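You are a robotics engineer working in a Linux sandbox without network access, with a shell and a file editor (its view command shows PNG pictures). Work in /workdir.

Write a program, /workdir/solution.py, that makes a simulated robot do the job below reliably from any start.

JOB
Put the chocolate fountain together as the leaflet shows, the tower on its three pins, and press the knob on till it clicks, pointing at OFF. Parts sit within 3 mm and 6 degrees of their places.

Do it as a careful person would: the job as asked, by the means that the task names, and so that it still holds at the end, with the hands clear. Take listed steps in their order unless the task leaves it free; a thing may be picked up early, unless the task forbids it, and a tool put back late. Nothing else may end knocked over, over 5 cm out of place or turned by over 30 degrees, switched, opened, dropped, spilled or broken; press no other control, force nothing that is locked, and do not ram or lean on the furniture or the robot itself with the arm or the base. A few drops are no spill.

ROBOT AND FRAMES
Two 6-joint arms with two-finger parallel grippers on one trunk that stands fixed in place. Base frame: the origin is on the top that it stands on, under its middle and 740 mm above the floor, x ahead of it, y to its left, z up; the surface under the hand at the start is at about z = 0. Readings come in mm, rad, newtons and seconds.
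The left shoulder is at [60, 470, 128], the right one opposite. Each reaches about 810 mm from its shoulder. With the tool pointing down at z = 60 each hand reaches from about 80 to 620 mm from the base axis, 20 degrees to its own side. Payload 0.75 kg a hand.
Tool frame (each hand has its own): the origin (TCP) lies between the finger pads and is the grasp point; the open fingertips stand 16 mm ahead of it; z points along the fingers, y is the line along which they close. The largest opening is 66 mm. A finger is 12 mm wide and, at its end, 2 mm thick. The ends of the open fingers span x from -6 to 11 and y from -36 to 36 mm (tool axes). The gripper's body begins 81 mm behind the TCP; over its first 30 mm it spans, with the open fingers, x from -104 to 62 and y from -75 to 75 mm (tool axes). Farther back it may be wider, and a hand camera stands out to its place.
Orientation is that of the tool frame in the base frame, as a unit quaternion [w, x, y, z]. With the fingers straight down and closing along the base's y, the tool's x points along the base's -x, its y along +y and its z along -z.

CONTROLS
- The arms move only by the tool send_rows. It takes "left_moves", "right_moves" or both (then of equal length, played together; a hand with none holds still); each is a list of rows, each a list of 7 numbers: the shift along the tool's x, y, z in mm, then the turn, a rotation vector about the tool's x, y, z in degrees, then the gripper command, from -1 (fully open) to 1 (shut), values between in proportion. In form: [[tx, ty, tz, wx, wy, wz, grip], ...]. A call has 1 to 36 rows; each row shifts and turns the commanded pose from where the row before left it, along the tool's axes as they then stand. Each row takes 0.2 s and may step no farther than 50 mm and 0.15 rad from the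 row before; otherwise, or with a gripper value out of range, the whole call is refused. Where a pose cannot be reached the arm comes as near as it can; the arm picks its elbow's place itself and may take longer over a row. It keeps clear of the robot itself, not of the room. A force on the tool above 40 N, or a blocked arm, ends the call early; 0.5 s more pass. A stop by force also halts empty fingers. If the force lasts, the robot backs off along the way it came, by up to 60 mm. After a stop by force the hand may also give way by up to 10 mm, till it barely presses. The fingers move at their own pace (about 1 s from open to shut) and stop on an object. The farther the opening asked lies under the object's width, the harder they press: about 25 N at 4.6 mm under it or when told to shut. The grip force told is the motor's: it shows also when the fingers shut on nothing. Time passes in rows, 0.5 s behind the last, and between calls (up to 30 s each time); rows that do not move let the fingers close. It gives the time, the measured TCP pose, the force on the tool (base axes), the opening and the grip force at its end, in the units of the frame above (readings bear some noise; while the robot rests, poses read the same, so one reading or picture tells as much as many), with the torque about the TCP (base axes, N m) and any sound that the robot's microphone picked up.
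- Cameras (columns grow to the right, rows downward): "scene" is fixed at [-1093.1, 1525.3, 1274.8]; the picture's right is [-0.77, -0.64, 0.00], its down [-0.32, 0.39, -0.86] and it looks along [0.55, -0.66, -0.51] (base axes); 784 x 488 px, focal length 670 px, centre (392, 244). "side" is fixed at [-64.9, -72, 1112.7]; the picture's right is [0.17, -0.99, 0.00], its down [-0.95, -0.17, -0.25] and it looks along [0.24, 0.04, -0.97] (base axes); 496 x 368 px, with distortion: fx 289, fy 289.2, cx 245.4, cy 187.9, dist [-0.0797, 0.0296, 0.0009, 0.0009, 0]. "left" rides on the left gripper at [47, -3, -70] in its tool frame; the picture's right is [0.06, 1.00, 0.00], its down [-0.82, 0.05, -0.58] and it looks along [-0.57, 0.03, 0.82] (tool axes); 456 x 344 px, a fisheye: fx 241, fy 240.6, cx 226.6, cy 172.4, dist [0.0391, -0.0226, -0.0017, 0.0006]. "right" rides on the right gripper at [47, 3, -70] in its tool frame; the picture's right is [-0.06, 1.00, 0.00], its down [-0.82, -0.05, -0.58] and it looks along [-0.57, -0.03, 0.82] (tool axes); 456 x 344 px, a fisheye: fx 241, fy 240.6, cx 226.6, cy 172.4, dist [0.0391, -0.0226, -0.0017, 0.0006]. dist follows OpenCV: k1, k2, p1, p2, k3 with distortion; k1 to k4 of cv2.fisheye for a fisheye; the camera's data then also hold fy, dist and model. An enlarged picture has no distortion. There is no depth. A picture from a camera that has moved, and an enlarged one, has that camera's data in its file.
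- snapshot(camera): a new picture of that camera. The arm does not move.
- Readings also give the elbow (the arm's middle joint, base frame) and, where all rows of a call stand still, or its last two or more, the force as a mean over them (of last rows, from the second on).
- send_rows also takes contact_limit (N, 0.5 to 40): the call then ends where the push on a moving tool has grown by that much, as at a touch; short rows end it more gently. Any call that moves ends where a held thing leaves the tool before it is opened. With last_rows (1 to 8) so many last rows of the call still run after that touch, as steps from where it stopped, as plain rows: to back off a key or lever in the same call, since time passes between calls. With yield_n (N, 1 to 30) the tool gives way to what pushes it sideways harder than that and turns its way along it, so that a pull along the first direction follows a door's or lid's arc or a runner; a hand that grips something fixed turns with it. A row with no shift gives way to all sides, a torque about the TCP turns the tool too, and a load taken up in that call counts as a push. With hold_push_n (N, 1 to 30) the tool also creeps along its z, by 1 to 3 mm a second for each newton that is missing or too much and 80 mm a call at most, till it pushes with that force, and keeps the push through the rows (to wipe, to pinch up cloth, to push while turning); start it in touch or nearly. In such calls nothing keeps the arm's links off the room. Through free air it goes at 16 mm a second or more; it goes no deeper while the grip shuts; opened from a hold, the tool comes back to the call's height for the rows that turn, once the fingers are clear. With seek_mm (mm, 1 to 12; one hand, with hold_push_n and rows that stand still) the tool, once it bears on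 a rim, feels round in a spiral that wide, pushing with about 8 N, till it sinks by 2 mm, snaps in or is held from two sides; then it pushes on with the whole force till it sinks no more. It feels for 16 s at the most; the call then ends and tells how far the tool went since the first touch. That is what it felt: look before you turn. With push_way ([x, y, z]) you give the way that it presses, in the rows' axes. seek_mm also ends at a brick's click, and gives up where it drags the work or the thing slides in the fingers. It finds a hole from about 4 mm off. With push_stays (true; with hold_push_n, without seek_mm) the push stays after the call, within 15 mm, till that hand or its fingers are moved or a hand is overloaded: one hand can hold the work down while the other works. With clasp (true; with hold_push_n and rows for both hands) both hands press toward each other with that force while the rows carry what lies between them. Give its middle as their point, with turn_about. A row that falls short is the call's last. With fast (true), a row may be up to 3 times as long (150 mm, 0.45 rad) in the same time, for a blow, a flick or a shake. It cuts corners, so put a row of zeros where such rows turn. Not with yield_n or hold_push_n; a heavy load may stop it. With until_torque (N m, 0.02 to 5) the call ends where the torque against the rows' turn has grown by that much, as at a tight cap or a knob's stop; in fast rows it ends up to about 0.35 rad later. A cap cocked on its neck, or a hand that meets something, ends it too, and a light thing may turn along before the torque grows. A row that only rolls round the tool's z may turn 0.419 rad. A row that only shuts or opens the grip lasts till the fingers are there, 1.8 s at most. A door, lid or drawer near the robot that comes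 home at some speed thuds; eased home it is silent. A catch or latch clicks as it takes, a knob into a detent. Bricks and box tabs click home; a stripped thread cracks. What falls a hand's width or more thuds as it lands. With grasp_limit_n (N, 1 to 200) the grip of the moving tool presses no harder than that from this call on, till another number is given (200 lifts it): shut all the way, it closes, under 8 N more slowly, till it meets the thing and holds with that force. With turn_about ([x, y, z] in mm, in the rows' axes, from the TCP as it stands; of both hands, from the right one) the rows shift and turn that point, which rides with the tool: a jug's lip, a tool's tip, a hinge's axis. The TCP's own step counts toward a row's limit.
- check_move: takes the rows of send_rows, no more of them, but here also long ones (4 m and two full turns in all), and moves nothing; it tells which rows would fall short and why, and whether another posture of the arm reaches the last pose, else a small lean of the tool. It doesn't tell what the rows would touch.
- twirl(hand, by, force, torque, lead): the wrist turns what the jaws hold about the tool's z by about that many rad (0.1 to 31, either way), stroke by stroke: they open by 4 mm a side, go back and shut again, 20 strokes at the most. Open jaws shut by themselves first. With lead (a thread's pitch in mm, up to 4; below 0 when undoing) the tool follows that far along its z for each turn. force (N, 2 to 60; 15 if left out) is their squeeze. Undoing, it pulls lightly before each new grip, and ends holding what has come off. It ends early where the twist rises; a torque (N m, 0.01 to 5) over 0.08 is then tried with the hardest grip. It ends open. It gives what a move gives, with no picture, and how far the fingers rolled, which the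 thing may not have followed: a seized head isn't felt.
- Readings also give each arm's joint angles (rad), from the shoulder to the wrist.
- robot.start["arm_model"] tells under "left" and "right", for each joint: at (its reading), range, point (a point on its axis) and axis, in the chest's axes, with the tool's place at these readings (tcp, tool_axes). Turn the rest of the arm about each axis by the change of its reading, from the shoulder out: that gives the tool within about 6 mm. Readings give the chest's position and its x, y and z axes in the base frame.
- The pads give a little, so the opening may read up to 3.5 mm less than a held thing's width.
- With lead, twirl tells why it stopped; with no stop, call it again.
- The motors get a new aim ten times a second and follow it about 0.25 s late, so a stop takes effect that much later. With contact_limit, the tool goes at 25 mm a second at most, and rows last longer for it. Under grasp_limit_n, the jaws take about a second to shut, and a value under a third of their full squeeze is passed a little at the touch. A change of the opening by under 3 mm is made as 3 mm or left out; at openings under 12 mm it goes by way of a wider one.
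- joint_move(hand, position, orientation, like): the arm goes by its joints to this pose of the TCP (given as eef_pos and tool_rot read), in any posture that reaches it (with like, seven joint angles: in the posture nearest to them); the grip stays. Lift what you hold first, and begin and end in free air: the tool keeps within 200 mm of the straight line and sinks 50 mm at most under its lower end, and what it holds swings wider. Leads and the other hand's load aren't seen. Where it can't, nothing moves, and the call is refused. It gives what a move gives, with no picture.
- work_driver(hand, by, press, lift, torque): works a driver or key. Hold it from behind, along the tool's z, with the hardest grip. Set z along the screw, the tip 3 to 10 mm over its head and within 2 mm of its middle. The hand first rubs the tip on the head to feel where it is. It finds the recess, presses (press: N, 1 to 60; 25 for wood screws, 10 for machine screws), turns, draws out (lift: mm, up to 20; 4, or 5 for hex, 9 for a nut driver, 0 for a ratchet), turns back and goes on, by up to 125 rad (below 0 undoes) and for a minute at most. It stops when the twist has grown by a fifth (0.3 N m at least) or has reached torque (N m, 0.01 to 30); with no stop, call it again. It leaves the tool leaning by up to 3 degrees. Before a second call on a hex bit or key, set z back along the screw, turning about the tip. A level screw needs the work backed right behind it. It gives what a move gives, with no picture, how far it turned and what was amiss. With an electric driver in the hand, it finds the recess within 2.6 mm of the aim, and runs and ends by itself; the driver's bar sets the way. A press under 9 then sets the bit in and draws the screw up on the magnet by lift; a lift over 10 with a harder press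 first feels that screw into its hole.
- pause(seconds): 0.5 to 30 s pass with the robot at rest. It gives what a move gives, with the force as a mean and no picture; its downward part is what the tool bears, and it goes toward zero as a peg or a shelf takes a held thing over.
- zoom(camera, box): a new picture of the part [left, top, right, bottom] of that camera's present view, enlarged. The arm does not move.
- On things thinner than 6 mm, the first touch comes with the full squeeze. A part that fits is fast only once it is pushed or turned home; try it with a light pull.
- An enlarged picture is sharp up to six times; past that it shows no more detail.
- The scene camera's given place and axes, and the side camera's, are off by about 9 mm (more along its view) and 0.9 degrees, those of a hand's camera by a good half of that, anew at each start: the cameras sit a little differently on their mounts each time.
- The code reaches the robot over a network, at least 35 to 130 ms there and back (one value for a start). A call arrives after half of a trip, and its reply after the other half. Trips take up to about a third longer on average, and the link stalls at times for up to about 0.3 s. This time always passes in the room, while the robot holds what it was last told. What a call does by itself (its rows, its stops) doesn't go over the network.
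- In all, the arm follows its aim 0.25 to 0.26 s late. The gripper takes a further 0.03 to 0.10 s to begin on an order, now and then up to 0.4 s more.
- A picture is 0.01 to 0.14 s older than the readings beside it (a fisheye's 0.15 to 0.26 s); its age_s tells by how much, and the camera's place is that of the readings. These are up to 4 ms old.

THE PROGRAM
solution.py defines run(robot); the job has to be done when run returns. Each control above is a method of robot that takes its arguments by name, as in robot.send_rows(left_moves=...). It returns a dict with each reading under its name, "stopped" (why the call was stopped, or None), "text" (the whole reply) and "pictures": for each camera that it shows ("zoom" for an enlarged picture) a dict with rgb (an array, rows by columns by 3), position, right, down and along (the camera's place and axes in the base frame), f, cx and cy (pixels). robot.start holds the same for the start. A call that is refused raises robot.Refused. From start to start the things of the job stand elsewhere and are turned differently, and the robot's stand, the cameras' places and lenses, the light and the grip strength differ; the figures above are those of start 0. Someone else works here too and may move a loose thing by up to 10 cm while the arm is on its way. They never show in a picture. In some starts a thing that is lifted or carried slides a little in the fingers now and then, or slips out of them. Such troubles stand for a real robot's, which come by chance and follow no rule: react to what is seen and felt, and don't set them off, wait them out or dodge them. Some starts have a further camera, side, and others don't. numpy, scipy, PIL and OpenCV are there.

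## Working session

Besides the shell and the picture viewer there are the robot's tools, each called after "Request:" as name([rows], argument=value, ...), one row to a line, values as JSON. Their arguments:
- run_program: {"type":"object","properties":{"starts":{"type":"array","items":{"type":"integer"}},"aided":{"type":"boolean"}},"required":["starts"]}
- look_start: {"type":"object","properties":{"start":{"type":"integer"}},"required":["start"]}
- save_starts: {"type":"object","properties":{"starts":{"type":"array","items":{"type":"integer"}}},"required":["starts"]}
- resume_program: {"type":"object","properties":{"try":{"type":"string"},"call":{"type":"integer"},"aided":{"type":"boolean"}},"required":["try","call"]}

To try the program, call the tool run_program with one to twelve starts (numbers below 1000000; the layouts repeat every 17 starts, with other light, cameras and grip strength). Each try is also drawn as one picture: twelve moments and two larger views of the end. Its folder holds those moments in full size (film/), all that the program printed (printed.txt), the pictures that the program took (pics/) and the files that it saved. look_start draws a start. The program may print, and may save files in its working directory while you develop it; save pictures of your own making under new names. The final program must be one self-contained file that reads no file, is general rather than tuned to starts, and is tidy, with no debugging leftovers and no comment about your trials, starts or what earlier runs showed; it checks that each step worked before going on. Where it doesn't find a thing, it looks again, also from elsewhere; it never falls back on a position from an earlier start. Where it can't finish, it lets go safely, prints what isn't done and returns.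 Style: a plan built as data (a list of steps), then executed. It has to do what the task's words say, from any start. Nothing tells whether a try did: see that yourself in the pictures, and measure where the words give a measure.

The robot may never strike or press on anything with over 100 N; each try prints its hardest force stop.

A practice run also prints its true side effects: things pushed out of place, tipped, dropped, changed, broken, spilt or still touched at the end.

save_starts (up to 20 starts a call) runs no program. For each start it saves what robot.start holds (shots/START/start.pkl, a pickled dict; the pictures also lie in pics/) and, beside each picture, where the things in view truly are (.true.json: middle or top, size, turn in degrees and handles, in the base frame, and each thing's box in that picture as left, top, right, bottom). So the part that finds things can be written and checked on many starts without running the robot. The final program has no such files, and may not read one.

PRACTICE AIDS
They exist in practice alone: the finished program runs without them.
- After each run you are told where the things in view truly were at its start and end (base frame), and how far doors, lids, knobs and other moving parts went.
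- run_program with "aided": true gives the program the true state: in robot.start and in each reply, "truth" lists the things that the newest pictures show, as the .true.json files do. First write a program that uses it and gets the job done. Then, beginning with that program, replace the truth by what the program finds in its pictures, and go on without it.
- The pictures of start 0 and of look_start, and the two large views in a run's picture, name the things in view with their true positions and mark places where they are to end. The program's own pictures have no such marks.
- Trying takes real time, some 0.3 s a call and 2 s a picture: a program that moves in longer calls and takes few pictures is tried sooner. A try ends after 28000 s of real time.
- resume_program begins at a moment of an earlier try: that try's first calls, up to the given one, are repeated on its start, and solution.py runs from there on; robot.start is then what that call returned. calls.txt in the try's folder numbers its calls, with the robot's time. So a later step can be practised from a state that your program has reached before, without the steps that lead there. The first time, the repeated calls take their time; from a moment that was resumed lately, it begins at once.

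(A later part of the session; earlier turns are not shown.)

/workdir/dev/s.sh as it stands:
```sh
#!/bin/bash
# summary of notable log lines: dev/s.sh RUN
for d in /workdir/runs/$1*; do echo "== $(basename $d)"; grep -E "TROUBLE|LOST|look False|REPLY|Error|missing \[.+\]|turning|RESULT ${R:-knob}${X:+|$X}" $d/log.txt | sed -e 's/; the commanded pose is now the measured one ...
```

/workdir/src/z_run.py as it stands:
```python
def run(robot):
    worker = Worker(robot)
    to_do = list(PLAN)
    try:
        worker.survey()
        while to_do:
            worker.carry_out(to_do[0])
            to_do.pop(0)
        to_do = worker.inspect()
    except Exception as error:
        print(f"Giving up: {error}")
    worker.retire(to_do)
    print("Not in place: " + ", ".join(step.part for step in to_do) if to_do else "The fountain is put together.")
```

Request:
run_program(starts=[205,208,209,210,211,213,214,215])

```text
start 205: the program ran to its end; ended at 853 s after 399 calls; force stops 0; side effects: none; picture: runs/024_start205/film.png
truly, at the start (base frame, mm): fountain basin middle [305.0, 447.0, 17.0], turned 149.0 degrees; fountain auger middle [395.0, 275.0, 92.0], turned -90.0 degrees; fountain tower middle [531.0, 248.0, 83.0], turned -102.0 degrees; large fountain tier middle [174.0, -37.0, 19.0], turned 173.0 degrees; middle fountain tier middle [327.0, -35.0, 17.0], turned -108.0 degrees; small fountain tier middle [96.0, -179.0, 15.0], turned -150.0 degrees; fountain crown middle [381.0, -180.0, 14.0], turned 70.0 degrees; fountain knob middle [66.0, 162.0, 9.0], turned -27.0 degrees; auger stand middle [395.0, 275.0, 13.0], turned -90.0 degrees; fountain base middle [273.0, 150.0, 45.0], turned -90.0 degrees; leaflet middle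 [558.0, -95.0, 133.0], turned -92.0 degrees
truly, at the end (base frame, mm): fountain basin middle [310.0, 150.0, 79.0], turned 150.0 degrees; fountain auger middle [310.0, 150.0, 152.0], turned -90.0 degrees; fountain tower middle [310.0, 150.0, 157.0], turned -91.0 degrees; large fountain tier middle [310.0, 150.0, 131.0], turned -165.0 degrees; middle fountain tier middle [310.0, 150.0, 171.0], turned -157.0 degrees; small fountain tier middle [309.0, 151.0, 207.0], turned 120.0 degrees; fountain crown middle [309.0, 150.0, 242.0], turned 62.0 degrees; fountain knob middle [404.0, 474.0, 9.0], turned 101.0 degrees
knob: the knob is not where it was
knob: no clear way for the left arm
knob: no clear way for the left arm
knob: no clear way for the left arm
knob: no clear way for the left arm
<run_path>.Trouble: the knob does not come to its place
NOT DONE ['knob']

start 208: the program ran to its end; ended at 843 s after 402 calls; force stops 0; side effects: none; picture: runs/024_start208/film.png
truly, at the start (base frame, mm): fountain basin middle [281.0, 432.0, 17.0], turned -32.0 degrees; fountain auger middle [577.0, 205.0, 92.0], turned -92.0 degrees; fountain tower middle [674.0, 425.0, 83.0], turned -24.0 degrees; large fountain tier middle [305.0, -65.0, 19.0], turned -7.0 degrees; middle fountain tier middle [456.0, -13.0, 17.0], turned 86.0 degrees; small fountain tier middle [343.0, -207.0, 15.0], turned 37.0 degrees; fountain crown middle [492.0, -182.0, 14.0], turned -151.0 degrees; fountain knob middle [579.0, 322.0, 9.0], turned 177.0 degrees; fountain base middle [373.0, 150.0, 45.0], turned -90.0 degrees; auger stand middle [577.0, 205.0, 13.0], turned -92.0 degrees
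truly, at the end (base frame, mm): fountain basin middle [410.0, 150.0, 79.0], turned -90.0 degrees; fountain auger middle [410.0, 150.0, 152.0], turned -90.0 degrees; fountain tower middle [410.0, 150.0, 157.0], turned -90.0 degrees; large fountain tier middle [410.0, 150.0, 131.0], turned 13.0 degrees; middle fountain tier middle [410.0, 150.0, 171.0], turned 26.0 degrees; small fountain tier middle [410.0, 150.0, 207.0], turned 37.0 degrees; fountain crown middle [410.0, 150.0, 242.0], turned -104.0 degrees; fountain knob middle [298.0, 150.0, 39.0], turned -89.0 degrees

start 209: the program ran to its end; ended at 685 s after 334 calls; force stops 0; side effects: none; picture: runs/024_start209/film.png
truly, at the start (base frame, mm): fountain basin middle [263.0, 433.0, 17.0], turned -55.0 degrees; fountain auger middle [520.0, 287.0, 92.0], turned -75.0 degrees; fountain tower middle [485.0, 465.0, 83.0], turned -117.0 degrees; large fountain tier middle [291.0, -9.0, 19.0], turned -83.0 degrees; middle fountain tier middle [437.0, -29.0, 17.0], turned -96.0 degrees; small fountain tier middle [250.0, -164.0, 15.0], turned -123.0 degrees; fountain crown middle [417.0, -172.0, 14.0], turned -37.0 degrees; fountain knob middle [193.0, 195.0, 9.0], turned -65.0 degrees; auger stand middle [520.0, 287.0, 13.0], turned -75.0 degrees; fountain base middle [373.0, 150.0, 45.0], turned -90.0 degrees; leaflet middle [655.0, -208.0, 133.0], turned -97.0 degrees
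truly, at the end (base frame, mm): fountain basin middle [410.0, 150.0, 79.0], turned -90.0 degrees; fountain auger middle [410.0, 150.0, 152.0], turned -90.0 degrees; fountain tower middle [409.0, 150.0, 157.0], turned -90.0 degrees; large fountain tier middle [410.0, 150.0, 131.0], turned -90.0 degrees; middle fountain tier middle [410.0, 150.0, 171.0], turned -137.0 degrees; small fountain tier middle [409.0, 150.0, 207.0], turned -94.0 degrees; fountain crown middle [410.0, 150.0, 242.0], turned -16.0 degrees; fountain knob middle [298.0, 150.0, 39.0], turned -90.0 degrees

start 210: the program ran to its end; ended at 739 s after 363 calls; force stops 0; side effects: none; picture: runs/024_start210/film.png
truly, at the start (base frame, mm): fountain basin middle [287.0, 464.0, 17.0], turned 5.0 degrees; fountain auger middle [557.0, 157.0, 92.0], turned -53.0 degrees; fountain tower middle [606.0, 478.0, 83.0], turned 3.0 degrees; large fountain tier middle [362.0, -16.0, 19.0], turned -8.0 degrees; middle fountain tier middle [499.0, -98.0, 17.0], turned -89.0 degrees; small fountain tier middle [229.0, -178.0, 15.0], turned -9.0 degrees; fountain crown middle [401.0, -239.0, 14.0], turned 54.0 degrees; fountain knob middle [196.0, 254.0, 9.0], turned -53.0 degrees; fountain base middle [373.0, 150.0, 45.0], turned -90.0 degrees; auger stand middle [557.0, 157.0, 13.0], turned -53.0 degrees; leaflet middle [669.0, -150.0, 133.0], turned -90.0 degrees
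truly, at the end (base frame, mm): fountain basin middle [410.0, 149.0, 79.0], turned 30.0 degrees; fountain auger middle [410.0, 150.0, 152.0], turned -90.0 degrees; fountain tower middle [409.0, 149.0, 157.0], turned -90.0 degrees; large fountain tier middle [409.0, 149.0, 131.0], turned -60.0 degrees; middle fountain tier middle [409.0, 150.0, 171.0], turned -100.0 degrees; small fountain tier middle [410.0, 149.0, 207.0], turned 30.0 degrees; fountain crown middle [409.0, 149.0, 242.0], turned 133.0 degrees; fountain knob middle [298.0, 150.0, 39.0], turned -90.0 degrees

start 211: the program ran to its end; ended at 782 s after 380 calls; force stops 0; side effects: none; picture: runs/024_start211/film.png
truly, at the start (base frame, mm): fountain basin middle [259.0, 402.0, 17.0], turned 9.0 degrees; fountain auger middle [557.0, 247.0, 92.0], turned -76.0 degrees; fountain tower middle [539.0, 370.0, 83.0], turned -85.0 degrees; large fountain tier middle [237.0, -37.0, 19.0], turned 141.0 degrees; middle fountain tier middle [440.0, -71.0, 17.0], turned 82.0 degrees; small fountain tier middle [336.0, -231.0, 15.0], turned 155.0 degrees; fountain crown middle [447.0, -257.0, 14.0], turned 2.0 degrees; fountain knob middle [161.0, 219.0, 9.0], turned 3.0 degrees; fountain base middle [373.0, 150.0, 45.0], turned -90.0 degrees; auger stand middle [557.0, 247.0, 13.0], turned -76.0 degrees; leaflet middle [636.0, -62.0, 133.0], turned -91.0 degrees
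truly, at the end (base frame, mm): fountain basin middle [409.0, 150.0, 79.0], turned 31.0 degrees; fountain auger middle [410.0, 150.0, 152.0], turned -90.0 degrees; fountain tower middle [409.0, 150.0, 157.0], turned -89.0 degrees; large fountain tier middle [409.0, 149.0, 131.0], turned -179.0 degrees; middle fountain tier middle [409.0, 149.0, 171.0], turned 82.0 degrees; small fountain tier middle [409.0, 150.0, 207.0], turned -175.0 degrees; fountain crown middle [408.0, 150.0, 242.0], turned 47.0 degrees; fountain knob middle [298.0, 150.0, 39.0], turned -90.0 degrees

start 213: the program ran to its end; ended at 831 s after 390 calls; force stops 0; side effects: none; picture: runs/024_start213/film.png
truly, at the start (base frame, mm): fountain basin middle [277.0, 436.0, 17.0], turned -90.0 degrees; fountain auger middle [479.0, 297.0, 92.0], turned -91.0 degrees; fountain tower middle [617.0, 357.0, 83.0], turned -11.0 degrees; large fountain tier middle [160.0, -4.0, 19.0], turned 15.0 degrees; middle fountain tier middle [459.0, 0.0, 17.0], turned 11.0 degrees; small fountain tier middle [321.0, -219.0, 15.0], turned 133.0 degrees; fountain crown middle [494.0, -153.0, 14.0], turned 164.0 degrees; fountain knob middle [176.0, 237.0, 9.0], turned 101.0 degrees; fountain base middle [373.0, 150.0, 45.0], turned -90.0 degrees; auger stand middle [479.0, 297.0, 13.0], turned -91.0 degrees; leaflet middle [673.0, -138.0, 133.0], turned -93.0 degrees
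truly, at the end (base frame, mm): fountain basin middle [410.0, 150.0, 79.0], turned -90.0 degrees; fountain auger middle [410.0, 150.0, 152.0], turned -90.0 degrees; fountain tower middle [410.0, 150.0, 157.0], turned -90.0 degrees; large fountain tier middle [411.0, 150.0, 131.0], turned 78.0 degrees; middle fountain tier middle [411.0, 150.0, 171.0], turned -39.0 degrees; small fountain tier middle [411.0, 151.0, 207.0], turned 133.0 degrees; fountain crown middle [411.0, 150.0, 242.0], turned -165.0 degrees; fountain knob middle [298.0, 150.0, 39.0], turned -90.0 degrees
large tier: the left arm stopped short: stopped in row 11 (left hand): the held thing left the tool; the commanded pose is now the measured one

start 214: the program ran to its end; ended at 734 s after 348 calls; force stops 0; side effects: none; picture: runs/024_start214/film.png
truly, at the start (base frame, mm): fountain basin middle [253.0, 362.0, 17.0], turned -90.0 degrees; fountain auger middle [427.0, 292.0, 92.0], turned -80.0 degrees; fountain tower middle [426.0, 461.0, 83.0], turned -135.0 degrees; large fountain tier middle [173.0, -22.0, 19.0], turned 25.0 degrees; middle fountain tier middle [478.0, 127.0, 17.0], turned -11.0 degrees; small fountain tier middle [152.0, -226.0, 15.0], turned -14.0 degrees; fountain crown middle [286.0, -219.0, 14.0], turned 146.0 degrees; fountain knob middle [124.0, 320.0, 9.0], turned 69.0 degrees; auger stand middle [427.0, 292.0, 13.0], turned -80.0 degrees; leaflet middle [572.0, -200.0, 133.0], turned -87.0 degrees; fountain base middle [273.0, 150.0, 45.0], turned -90.0 degrees
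truly, at the end (base frame, mm): fountain basin middle [310.0, 151.0, 79.0], turned -90.0 degrees; fountain auger middle [310.0, 150.0, 152.0], turned -90.0 degrees; fountain tower middle [310.0, 151.0, 157.0], turned 151.0 degrees; large fountain tier middle [310.0, 150.0, 131.0], turned 34.0 degrees; middle fountain tier middle [310.0, 150.0, 171.0], turned 19.0 degrees; small fountain tier middle [310.0, 150.0, 207.0], turned -84.0 degrees; fountain crown middle [310.0, 151.0, 242.0], turned 96.0 degrees; fountain knob middle [198.0, 150.0, 39.0], turned -90.0 degrees

start 215: the program ran to its end; ended at 770 s after 358 calls; force stops 0; side effects: none; picture: runs/024_start215/film.png
truly, at the start (base frame, mm): fountain basin middle [353.0, 436.0, 17.0], turned 93.0 degrees; fountain auger middle [575.0, 174.0, 92.0], turned -65.0 degrees; fountain tower middle [531.0, 444.0, 83.0], turned 22.0 degrees; large fountain tier middle [298.0, -44.0, 19.0], turned -84.0 degrees; middle fountain tier middle [440.0, -4.0, 17.0], turned -169.0 degrees; small fountain tier middle [267.0, -209.0, 15.0], turned -152.0 degrees; fountain crown middle [472.0, -125.0, 14.0], turned -167.0 degrees; fountain knob middle [213.0, 264.0, 9.0], turned -136.0 degrees; fountain base middle [373.0, 150.0, 45.0], turned -90.0 degrees; leaflet middle [632.0, -205.0, 133.0], turned -87.0 degrees; auger stand middle [575.0, 174.0, 13.0], turned -65.0 degrees
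truly, at the end (base frame, mm): fountain basin middle [411.0, 150.0, 79.0], turned 30.0 degrees; fountain auger middle [410.0, 150.0, 152.0], turned -90.0 degrees; fountain tower middle [411.0, 150.0, 157.0], turned 31.0 degrees; large fountain tier middle [411.0, 149.0, 131.0], turned -54.0 degrees; middle fountain tier middle [410.0, 150.0, 171.0], turned 117.0 degrees; small fountain tier middle [411.0, 150.0, 207.0], turned -131.0 degrees; fountain crown middle [411.0, 149.0, 242.0], turned -167.0 degrees; fountain knob middle [298.0, 150.0, 39.0], turned -91.0 degrees
basin: the basin is not where it was
```

```bash
cd /workdir; ls; wc -l src/*; cat build.py
```

```text
build.py
dev
old
pics
runs
shots
solution.py
src
start0
v
  110 src/a_geometry.py
  171 src/b_shapes.py
   93 src/c_parts.py
  204 src/d_pictures.py
   72 src/e_arm.py
  112 src/f_world.py
  154 src/g_motion.py
  112 src/h_planning.py
  139 src/i_spotting.py
  190 src/j_eyes.py
   22 src/k_plan.py
  137 src/m_grasps.py
  334 src/n_worker.py
   13 src/z_run.py
 1863 total
"""python build.py [last=8] [state file to resume from]   |   python build.py final"""
import glob,sys,re,pickle
parts=[open(f).read().strip('\n') for f in sorted(glob.glob('/workdir/src/[a-y]_*.py'))]
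a=sys.argv[1:]
if a[:1]==['final']:
    text='\n\n\n'.join(parts+[open('/workdir/src/z_run.py').read().strip('\n')])+'\n'
    text=re.sub(r'^ *log\(.*\n','',text,flags=re.M)
else:
    res=a[1] if len(a)>1 else None
    if res: res='/workdir/'+res; print('resume at call',pickle.load(open(res,'rb'))['n'])
    text='\n\n\n'.join(parts+[f'LAST={int(a[0]) if a else 8}; RESUME={res!r}',open('/workdir/dev/run.py').read(),open('/workdir/dev/over.py').read()])
open('/workdir/solution.py','w').write(text)
```

```bash
cd /workdir; dev/s.sh 024 | head -150
```

```text
== 024_start205
299 TROUBLE the knob is not where it was
362 TROUBLE no clear way for the left arm
365 TROUBLE no clear way for the left arm
385 TROUBLE no clear way for the left arm
388 TROUBLE no clear way for the left arm
== 024_start208
374  {'heard': 'snap'}
390 turning 2.26
392 turning 1.46
393  {'heard': 'pop'}
394 turning 0.18
395  {'heard': 'snap'}
399 RESULT knob [ 0.49  0.09 -0.17] 0.88 1.42
== 024_start209
325  {'heard': 'snap'}
330 RESULT knob [ 0.19 -0.18 -0.24] 1.62 0.06
== 024_start210
354  {'heard': 'snap'}
359 RESULT knob [-0.21 -0.48 -0.21] 2.33 0.42
== 024_start211
370  {'heard': 'snap'}
375 RESULT knob [ 0.4  -0.11 -0.51] 0.79 0.72
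== 024_start213
151  { 11 (left hand): the held thing left the tool'}
151 TROUBLE the left arm stopped short: stopped in row 11 (left hand): the held thing left the tool
153 LOST large tier [159.13  -2.1   41.19] 0.00
281  { 8 (left hand): sank', 'went': [1.7, -2.0, -31.0]}
381  {'heard': 'snap'}
386 RESULT knob [ 0.3  -0.02 -0.35] 0.84 0.29
== 024_start214
295  {'went': [0.1, -0.6, -2.5]}
339  {'heard': 'snap'}
344 RESULT knob [ 0.2  -0.25 -0.37] 1.07 0.47
== 024_start215
22 missing ['base']
40 TROUBLE the basin is not where it was
348  {'heard': 'snap'}
353 RESULT knob [ 0.16  0.04 -0.44] 1.30 0.70
```

```bash
cd /workdir; cat src/a_geometry.py src/b_shapes.py src/c_parts.py
```

```text
from collections import namedtuple
from contextlib import suppress
from itertools import islice, product

import cv2
import numpy as np
from scipy.linalg import block_diag
from scipy.sparse.csgraph import dijkstra
from scipy.spatial import ConvexHull
from scipy.spatial.distance import cdist
from scipy.spatial.transform import Rotation

# ----------------------------------------------------------------------------------------------
# Poses: 4 x 4 matrices, millimetres and radians
# ----------------------------------------------------------------------------------------------

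UP = np.array([0.0, 0.0, 1.0])
norm = np.linalg.norm
inv = np.linalg.inv
rad = np.radians


def rot(vector):
    return cv2.Rodrigues(np.asarray(vector, float).reshape(3))[0]


def rotvec(matrix):
    return Rotation.from_matrix(matrix[:3, :3]).as_rotvec()


def rot_x(a):
    c, s = np.cos(a), np.sin(a)
    return np.array([[1, 0, 0], [0, c, -s], [0, s, c]])


def rot_y(a):
    c, s = np.cos(a), np.sin(a)
    return np.array([[c, 0, s], [0, 1, 0], [-s, 0, c]])


def rot_z(a):
    c, s = np.cos(a), np.sin(a)
    return np.array([[c, -s, 0], [s, c, 0], [0, 0, 1]])


def frame(position=(0, 0, 0), axes=np.eye(3)):
    pose = np.eye(4)
    pose[:3, :3] = axes
    pose[:3, 3] = position
    return pose


def upright(position, yaw=0.0):
    return frame(position, rot_z(yaw))


def nudge(six):
    """The pose of a shift and a rotation vector."""
    return frame(six[:3], rot(six[3:]))


def six_of(pose):
    return np.concatenate([pose[:3, 3], rotvec(pose)])


def adjoint(pose):
    """Carries a small shift and turn from a pose's own frame into the outer one."""
    axes = pose[:3, :3]
    return np.block([[axes, np.cross(pose[:3, 3], axes.T).T], [np.zeros((3, 3)), axes]])


def spread_of(shift, turn):
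    """A covariance from standard deviations in mm and degrees, one or three of each."""
    return np.diag(np.concatenate([np.ones(3) * shift, np.ones(3) * rad(turn)]) ** 2)


def apply(pose, points):
    return np.asarray(points, float) @ pose[:3, :3].T + pose[:3, 3]


def shifted(pose, shift):
    return frame(pose[:3, 3] + shift, pose[:3, :3])


def unit(v):
    return v / (norm(v, axis=-1, keepdims=True) + 1e-12)


def wrap(angle, period=2 * np.pi):
    return (angle + period / 2) % period - period / 2


def heading(v):
    return np.arctan2(v[1], v[0])


def yaw_of(pose):
    return np.arctan2(pose[1, 0] - pose[0, 1], pose[0, 0] + pose[1, 1])


def lean_of(pose):
    return np.arccos(np.clip(pose[2, 2], -1, 1))


def polar(radius, angle, z=0.0):
    return np.array([radius * np.cos(angle), radius * np.sin(angle), z])


def around(count):
    return np.arange(count) * 2 * np.pi / count
# ----------------------------------------------------------------------------------------------
# Shapes: each tells its edges as seen from an eye, and which points it hides from that eye
# ----------------------------------------------------------------------------------------------


class Turned:
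    """A solid of revolution. The profile runs counter-clockwise through (radius, height, sharp)."""

    def __init__(self, profile, at=(0, 0, 0)):
        self.at = np.array(at, float)
        self.a = np.array(profile, float)[:, :2]
        self.sharp = np.array(profile)[:, 2]
        self.b = np.roll(self.a, -1, axis=0)
        self.length = norm(self.b - self.a, axis=1)
        self.along = (self.b - self.a) / self.length[:, None]
        self.out = np.column_stack([self.along[:, 1], -self.along[:, 0]])

    def edges(self, eye, step):
        """Points, their tangents and outward directions."""
        eye = eye - self.at
        reach, bearing = np.hypot(eye[0], eye[1]) + 1e-9, heading(eye)
        found = []
        for i, (r, z) in enumerate(self.a):
            before, after = self.out[i - 1], self.out[i]
            if r > 0 and self.sharp[i] >= 0:
                phi = np.linspace(0, 2 * np.pi, max(12, int(2 * np.pi * r / step)), endpoint=False)
                view = np.column_stack([reach * np.cos(phi - bearing) - r, np.full(len(phi), eye[2] - z)])
                front = [view @ n > 0 for n in (before, after)]
                phi = phi[front[0] | front[1] if self.sharp[i] else front[0] ^ front[1]]
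                found.append((np.tile([r, z], (len(phi), 1)), phi, None, unit(before + after)))
            if after[0] > 0.05 and self.sharp[i] >= 0:
                cosine = (r - after[1] * (eye[2] - z) / after[0]) / reach
                count = int(self.length[i] / step + 0.5)
                if abs(cosine) < 1 and count:
                    rz = self.a[i] + np.outer((np.arange(count) + 0.5) / count, self.b[i] - self.a[i])
                    for side in (-1, 1):
                        found.append((rz, np.full(count, bearing + side * np.arccos(cosine)), self.along[i], after))
        points, tangents, outward = [], [], []
        for rz, phi, along, out in found:
            radial = np.column_stack([np.cos(phi), np.sin(phi), 0 * phi])
            points.append(self.at + radial * rz[:, :1] + UP * rz[:, 1:])
            tangents.append(np.cross(UP, radial) if along is None else radial * along[0] + UP * along[1])
            outward.append(radial * out[0] + UP * out[1])
        return np.vstack(points), np.vstack(tangents), np.vstack(outward)

    def hides(self, eye, points):
        p = points - self.at
        d = unit(eye - points)
        far = norm(eye - points, axis=1)[:, None]
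        nr, nz = self.out.T
        level = (self.out * self.a).sum(1)
        rest = level - nz * p[:, 2:]
        qa = nr ** 2 * (d[:, :2] ** 2).sum(1)[:, None] - (nz * d[:, 2:]) ** 2
        qb = nr ** 2 * (d[:, :2] * p[:, :2]).sum(1)[:, None] + rest * nz * d[:, 2:]
        qc = nr ** 2 * (p[:, :2] ** 2).sum(1)[:, None] - rest ** 2
        root = np.sqrt(np.maximum(qb ** 2 - qa * qc, 0))
        qa = np.where(np.abs(qa) < 1e-12, 1e-12, qa)
        hidden = np.zeros(len(points), bool)
        for t in ((-qb - root) / qa, (-qb + root) / qa):
            r = np.hypot(p[:, :1] + t * d[:, :1], p[:, 1:2] + t * d[:, 1:2]) - self.a[:, 0]
            z = p[:, 2:] + t * d[:, 2:] - self.a[:, 1]
            s = r * self.along[:, 0] + z * self.along[:, 1]
            hidden |= ((t > 0.3) & (t < far) & (np.abs(r * nr + z * nz) < 1e-3) & (s >= 0) & (s <= self.length)).any(1)
        return hidden


class Block:
    """The convex hull of some corners; unless it is drawn, it only hides things."""

    def __init__(self, corners, drawn=True):
        self.corners = np.array(corners, float)
        hull = ConvexHull(self.corners)
        self.planes = np.unique(hull.equations.round(5), axis=0)
        self.middle = (self.corners.min(0) + self.corners.max(0)) / 2
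        self.radius = norm(self.corners - self.middle, axis=1).max()
        self.lines = []
        for face, (simplex, neighbours) in enumerate(zip(hull.simplices, hull.neighbors)):
            for k, other in enumerate(neighbours):
                normals = hull.equations[[face, other], :3]
                if drawn and other > face and normals[0] @ normals[1] < 0.999:
                    self.lines.append((*self.corners[np.delete(simplex, k)], normals))

    def edges(self, eye, step):
        found = [np.zeros((0, 9))]
        for a, b, normals in self.lines:
            front = normals @ (eye - a) > 0
            count = int(norm(b - a) / step + 0.5)
            if count and (front.any() if normals[0] @ normals[1] < 0.8 else front[0] != front[1]):
                points = a + np.outer((np.arange(count) + 0.5) / count, b - a)
                found.append(np.hstack([points, np.tile([*unit(b - a), *unit(normals.sum(0))], (count, 1))]))
        return np.hsplit(np.vstack(found), 3)

    def hides(self, eye, points):
        start = points @ self.planes[:, :3].T + self.planes[:, 3]
        rate = (self.planes[:, :3] @ eye + self.planes[:, 3]) - start
        t = -start / np.where(np.abs(rate) < 1e-9, 1e-9, rate)
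        enter = np.where(rate < 0, t, 0).max(1).clip(0, None)
        leave = np.where(rate >= 0, t, 1).min(1).clip(None, 1)
        return leave - enter > 1e-3

    def distance(self, points):
        """At least how far the points lie outside."""
        distance = norm(points - self.middle, axis=1) - self.radius
        near = distance < 100
        distance[near] = np.maximum(distance[near], (points[near] @ self.planes[:, :3].T + self.planes[:, 3]).max(1))
        return distance


class Line:
    """An edge along some points that belongs to no solid; seen only from the side it faces."""

    def __init__(self, points, faces=UP):
        self.points, self.faces = np.array(points, float), np.array(faces, float)

    def edges(self, eye, step):
        run = np.concatenate([[0], np.cumsum(norm(np.diff(self.points, axis=0), axis=1))])
        count = max(int(run[-1] / step), min(8, len(run)))
        at = (np.arange(count) + 0.5) / count * run[-1]
        k = np.searchsorted(run, at) - 1
        tangents = unit(self.points[k + 1] - self.points[k])
        points = self.points[k] + tangents * (at - run[k])[:, None]
        seen = (eye - points) @ self.faces >= 0
        return points[seen], tangents[seen], np.tile(self.faces, (seen.sum(), 1))

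    def hides(self, eye, points):
        return np.zeros(len(points), bool)


class Flight:
    """The auger's thin screw blade, told by its upper outer edge."""

    def __init__(self, radius, pitch, turns, top, end_angle):
        self.radius, self.pitch, self.top, self.end_angle = radius, pitch, top, end_angle
        self.bottom = top - turns * pitch
        rim = np.array([polar(radius, end_angle + (z - top) / pitch * 2 * np.pi, z)
                        for z in np.linspace(self.bottom, top, 36 * turns)])
        self.line = Line(np.vstack([rim, polar(0.45 * radius, end_angle, top)]), UP * 0)

    def edges(self, eye, step):
        points, tangents, _ = self.line.edges(eye, step)
        outward = unit(points * [1, 1, 0])
        far_side = (unit(eye - points) * outward).sum(1) < 0
        lower = np.where(far_side == (eye[2] > points[:, 2]), 0, 1.2)
        return points - np.outer(lower, UP), tangents, 4 * outward

    def hides(self, eye, points):
        d = unit(eye - points)
        slant = (d[:, :2] ** 2).sum(1) + 1e-6
        middle = -(points[:, :2] * d[:, :2]).sum(1) / slant
        half = np.sqrt(np.maximum(middle ** 2 - ((points[:, :2] ** 2).sum(1) - self.radius ** 2) / slant, 0))
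        t = middle[:, None] + half[:, None] * np.linspace(-1, 1, 16)
        p = points[:, None] + t[:, :, None] * d[:, None]
        turns = (p[..., 2] - self.top) / self.pitch - (np.unwrap(np.arctan2(p[..., 1], p[..., 0])) - self.end_angle) / (2 * np.pi)
        inside = (t > 2) & (p[..., 2] > self.bottom) & (p[..., 2] < self.top)
        return ((np.diff(np.floor(turns)) != 0) & inside[:, 1:] & inside[:, :-1]).any(1)


def circle(radius, centre, count=24):
    return np.array([polar(radius, a) for a in np.linspace(0, 2 * np.pi, count + 1)]) + centre


def box(x, y, z):
    return np.array([(a, b, c) for a in x for b in y for c in z], float)


def rounded(x, y, radius, z):
    """The closed outline of a rectangle with round corners."""
    corners = [(x[1] - radius, y[1] - radius), (x[0] + radius, y[1] - radius),
               (x[0] + radius, y[0] + radius), (x[1] - radius, y[0] + radius)]
    points = [polar(radius, (k + i / 4) * np.pi / 2) + (*c, z) for k, c in enumerate(corners) for i in range(5)]
    return np.array(points + points[:1])
# ----------------------------------------------------------------------------------------------
# The fountain's parts and the hand. A part's origin lies on its axis, at its foot.
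# ----------------------------------------------------------------------------------------------

THIRDS = rad([0, 120, 240])
PIN_CIRCLE = 30.8
SHAFT = np.array([-112.1, 0.0, 0.0])


def tier(skirt, collar, height):
    neck = height - 11.5
    return [Turned([(skirt - 4, 0, -1), (skirt, 0.65, 1), (0.67 * skirt + 0.33 * collar, 0.655 * neck, 0), (collar, neck, 1),
                    (collar, height, 1), (collar - 3.73, height, 1), (collar - 3.73, neck - 2, 1)])]


def slab(x, y, radius, bottom, top):
    return Block(np.vstack([rounded(x, y, radius, z) for z in (bottom, top - 0.5)]))


SHAPES = {
    "base": [
        Turned([(0, 6, 0), (70.4, 6, 0), (70.9, 9, 0), (72.1, 18, 0), (68.1, 33, 0), (64.3, 48, 0), (62.7, 54.6, 0),
                (60.7, 57.8, 0), (54.3, 57.8, -1), (54.3, 60.7, 1), (11.85, 60.7, 1), (11.85, 69.75, 1), (9.9, 72, 0),
                (0, 72, 0)]),
        Block(np.vstack([box((-4.47, 4.47), (-4.47, 4.47), (72, 88.7)), box((-3.6, 3.6), (-3.6, 3.6), (90,))])),
        slab((-145.9, -40), (-37.85, 37.85), 11.8, 5.25, 28.2),
        Turned([(0, 29.2, 0), (2.88, 29.2, 0), (2.88, 40.7, 1), (1.95, 41.7, 0), (0, 41.7, 0)], SHAFT)],
    "basin": [
        Turned([(13, 0, 0), (54.2, 0, 1), (86, 33.7, 1), (80.8, 34, 1), (53.3, 4, 1), (13, 4, 1)]),
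        *(Turned([(0, 4, 0), (5.1, 4, 1), (5.1, 12.2, 1), (2.65, 12.2, 0), (2.65, 23.1, 0), (0.5, 25.8, 0), (0, 25.8, 0)],
                 polar(PIN_CIRCLE, a)) for a in THIRDS)],
    "auger": [
        Turned([(0, 0, 0), (10.9, 0, 1), (10.9, 21.3, 1), (4.47, 21.3, 0), (4.47, 155.5, 0), (1.25, 160, 0), (0, 160, 0)]),
        Flight(11, 20.57, 6, 147.3, rad(-90))],
    "tower": [
        Turned([(12.4, 0, 1), (40, 0, 1), (40, 4, 1), (24.25, 4, 0), (24.25, 62.3, 1), (21.3, 62.3, 0), (21.3, 100.2, 1),
                (18.3, 100.2, 0), (18.3, 134.3, 1), (15.35, 134.3, 0), (15.35, 166, 1), (12.4, 166, 1)]),
        *(Line(circle(3.6, polar(PIN_CIRCLE, a, 4))) for a in THIRDS)],
    "large tier": tier(62, 25.5, 38),
    "middle tier": tier(50, 22.5, 34),
    "small tier": tier(39, 19.5, 30),
    "crown": [
        Turned([(16, 0, 0), (19.5, 0, 1), (19.5, 14, 0), (29, 28, 1), (27.1, 28, 1), (11.9, 15.2, 1), (11.9, 12, -1),
                (16, 12, -1)])],
    "knob": [
        Turned([(0, 0, 0), (14.55, 0, 1), (14.8, 13, 0), (14.2, 17, 1), (0, 17, 0)]),
        Line([(-13.9, 1.25, 17.5), (-2.1, 1.25, 17.5), (-2.1, -1.25, 17.5), (-13.9, -1.25, 17.5), (-13.9, 1.25, 17.5)])],
}

STAND_HEIGHT = 12.0
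STAND = slab((-35, 35), (-35, 35), 8.2, -STAND_HEIGHT, 0.4)     # in the frame of the auger on it
BOARD = np.array([(x, y, z) for x, z in ((0, 0), (134, 265)) for y in (-210, 210)], float)
SHAPES["leaflet"] = [Block(np.vstack([BOARD, BOARD + (1, 0, 0)]))]


def drum(*rings):
    return Block([polar(radius * 1.02, a, z) for radius, z in rings for a in around(16)], drawn=False)


BULKS = {   # convex wrappings, for keeping clear
    "base": [drum((72, 0), (72, 20), (62, 61)), drum((12, 61), (12, 72), (6, 90)),
             Block(box((-146, -40), (-38, 38), (0, 29.2)), drawn=False)],
    "basin": [drum((53.4, 0), (70, 17), (86, 34))],
    "stand": [drum((45, 0), (45, 12))],
    "auger": [drum(*((11, z) for z in range(0, 151, 25)), (2, 160))],
    "tower": [drum((40, 0), (40, 4)), drum((24.5, 4), (24.5, 33), (24.5, 62), (21.5, 100), (18.5, 134), (15.4, 166))],
    "large tier": [drum((62, 0), (50, 17.5), (25.5, 27)), drum((25.5, 27), (25.5, 38))],
    "middle tier": [drum((50, 0), (41, 15), (22.5, 23)), drum((22.5, 23), (22.5, 34))],
    "small tier": [drum((39, 0), (32.5, 12), (19.5, 19)), drum((19.5, 19), (19.5, 30))],
    "crown": [drum((19.5, 0), (29, 28))],
    "knob": [drum((14.5, 0), (14.5, 17))],
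    "leaflet": [Block(np.vstack([BOARD, box((193,), (-210, 210), (0, 265))]), drawn=False)],
}
ROBOT_BULKS = [(frame(), drum((60, 0), (60, 110), (35, 250))), (frame((-50, 0, 250)), drum((45, 0), (45, 900)))]
ARM_FOOT = [drum((110, -128), (110, -105)), drum((70, -105), (70, 0))]

TIP = np.array([4.8, 0.0, 16.0])    # between the fingers' ends, in the tool's frame


HAND_SHAPE = [Block(box((-25, 25), (-78, 78), (-125, -76)), drawn=False), Block(box((-40, 66), (-25, 25), (-240, -66)), drawn=False)]


def finger_shape(gap):
    """The fingers in the tool's frame: their wedges are drawn, their roots only hide things."""
    solids = []
    for side in (1, -1):
        def at(*offsets):
            return [side * (gap / 2 + offset) for offset in offsets]
        solids += [
            Block(np.vstack([box((-0.2, 9.8), at(-0.2, 0.8), (16,)), box((-15.6, 17.6), at(4, 20.1), (-26,))])),
            Block(np.vstack([box((-16, 18.3), at(3, 20.5), (-24,)), box((-29, 22), at(4, 24), (-45, -75))]), drawn=False),
            Block(np.vstack([box((18,), at(4, 22), (-32, -75)), box((31,), at(5, 25), (-44, -59))]), drawn=False)]
    return solids
```

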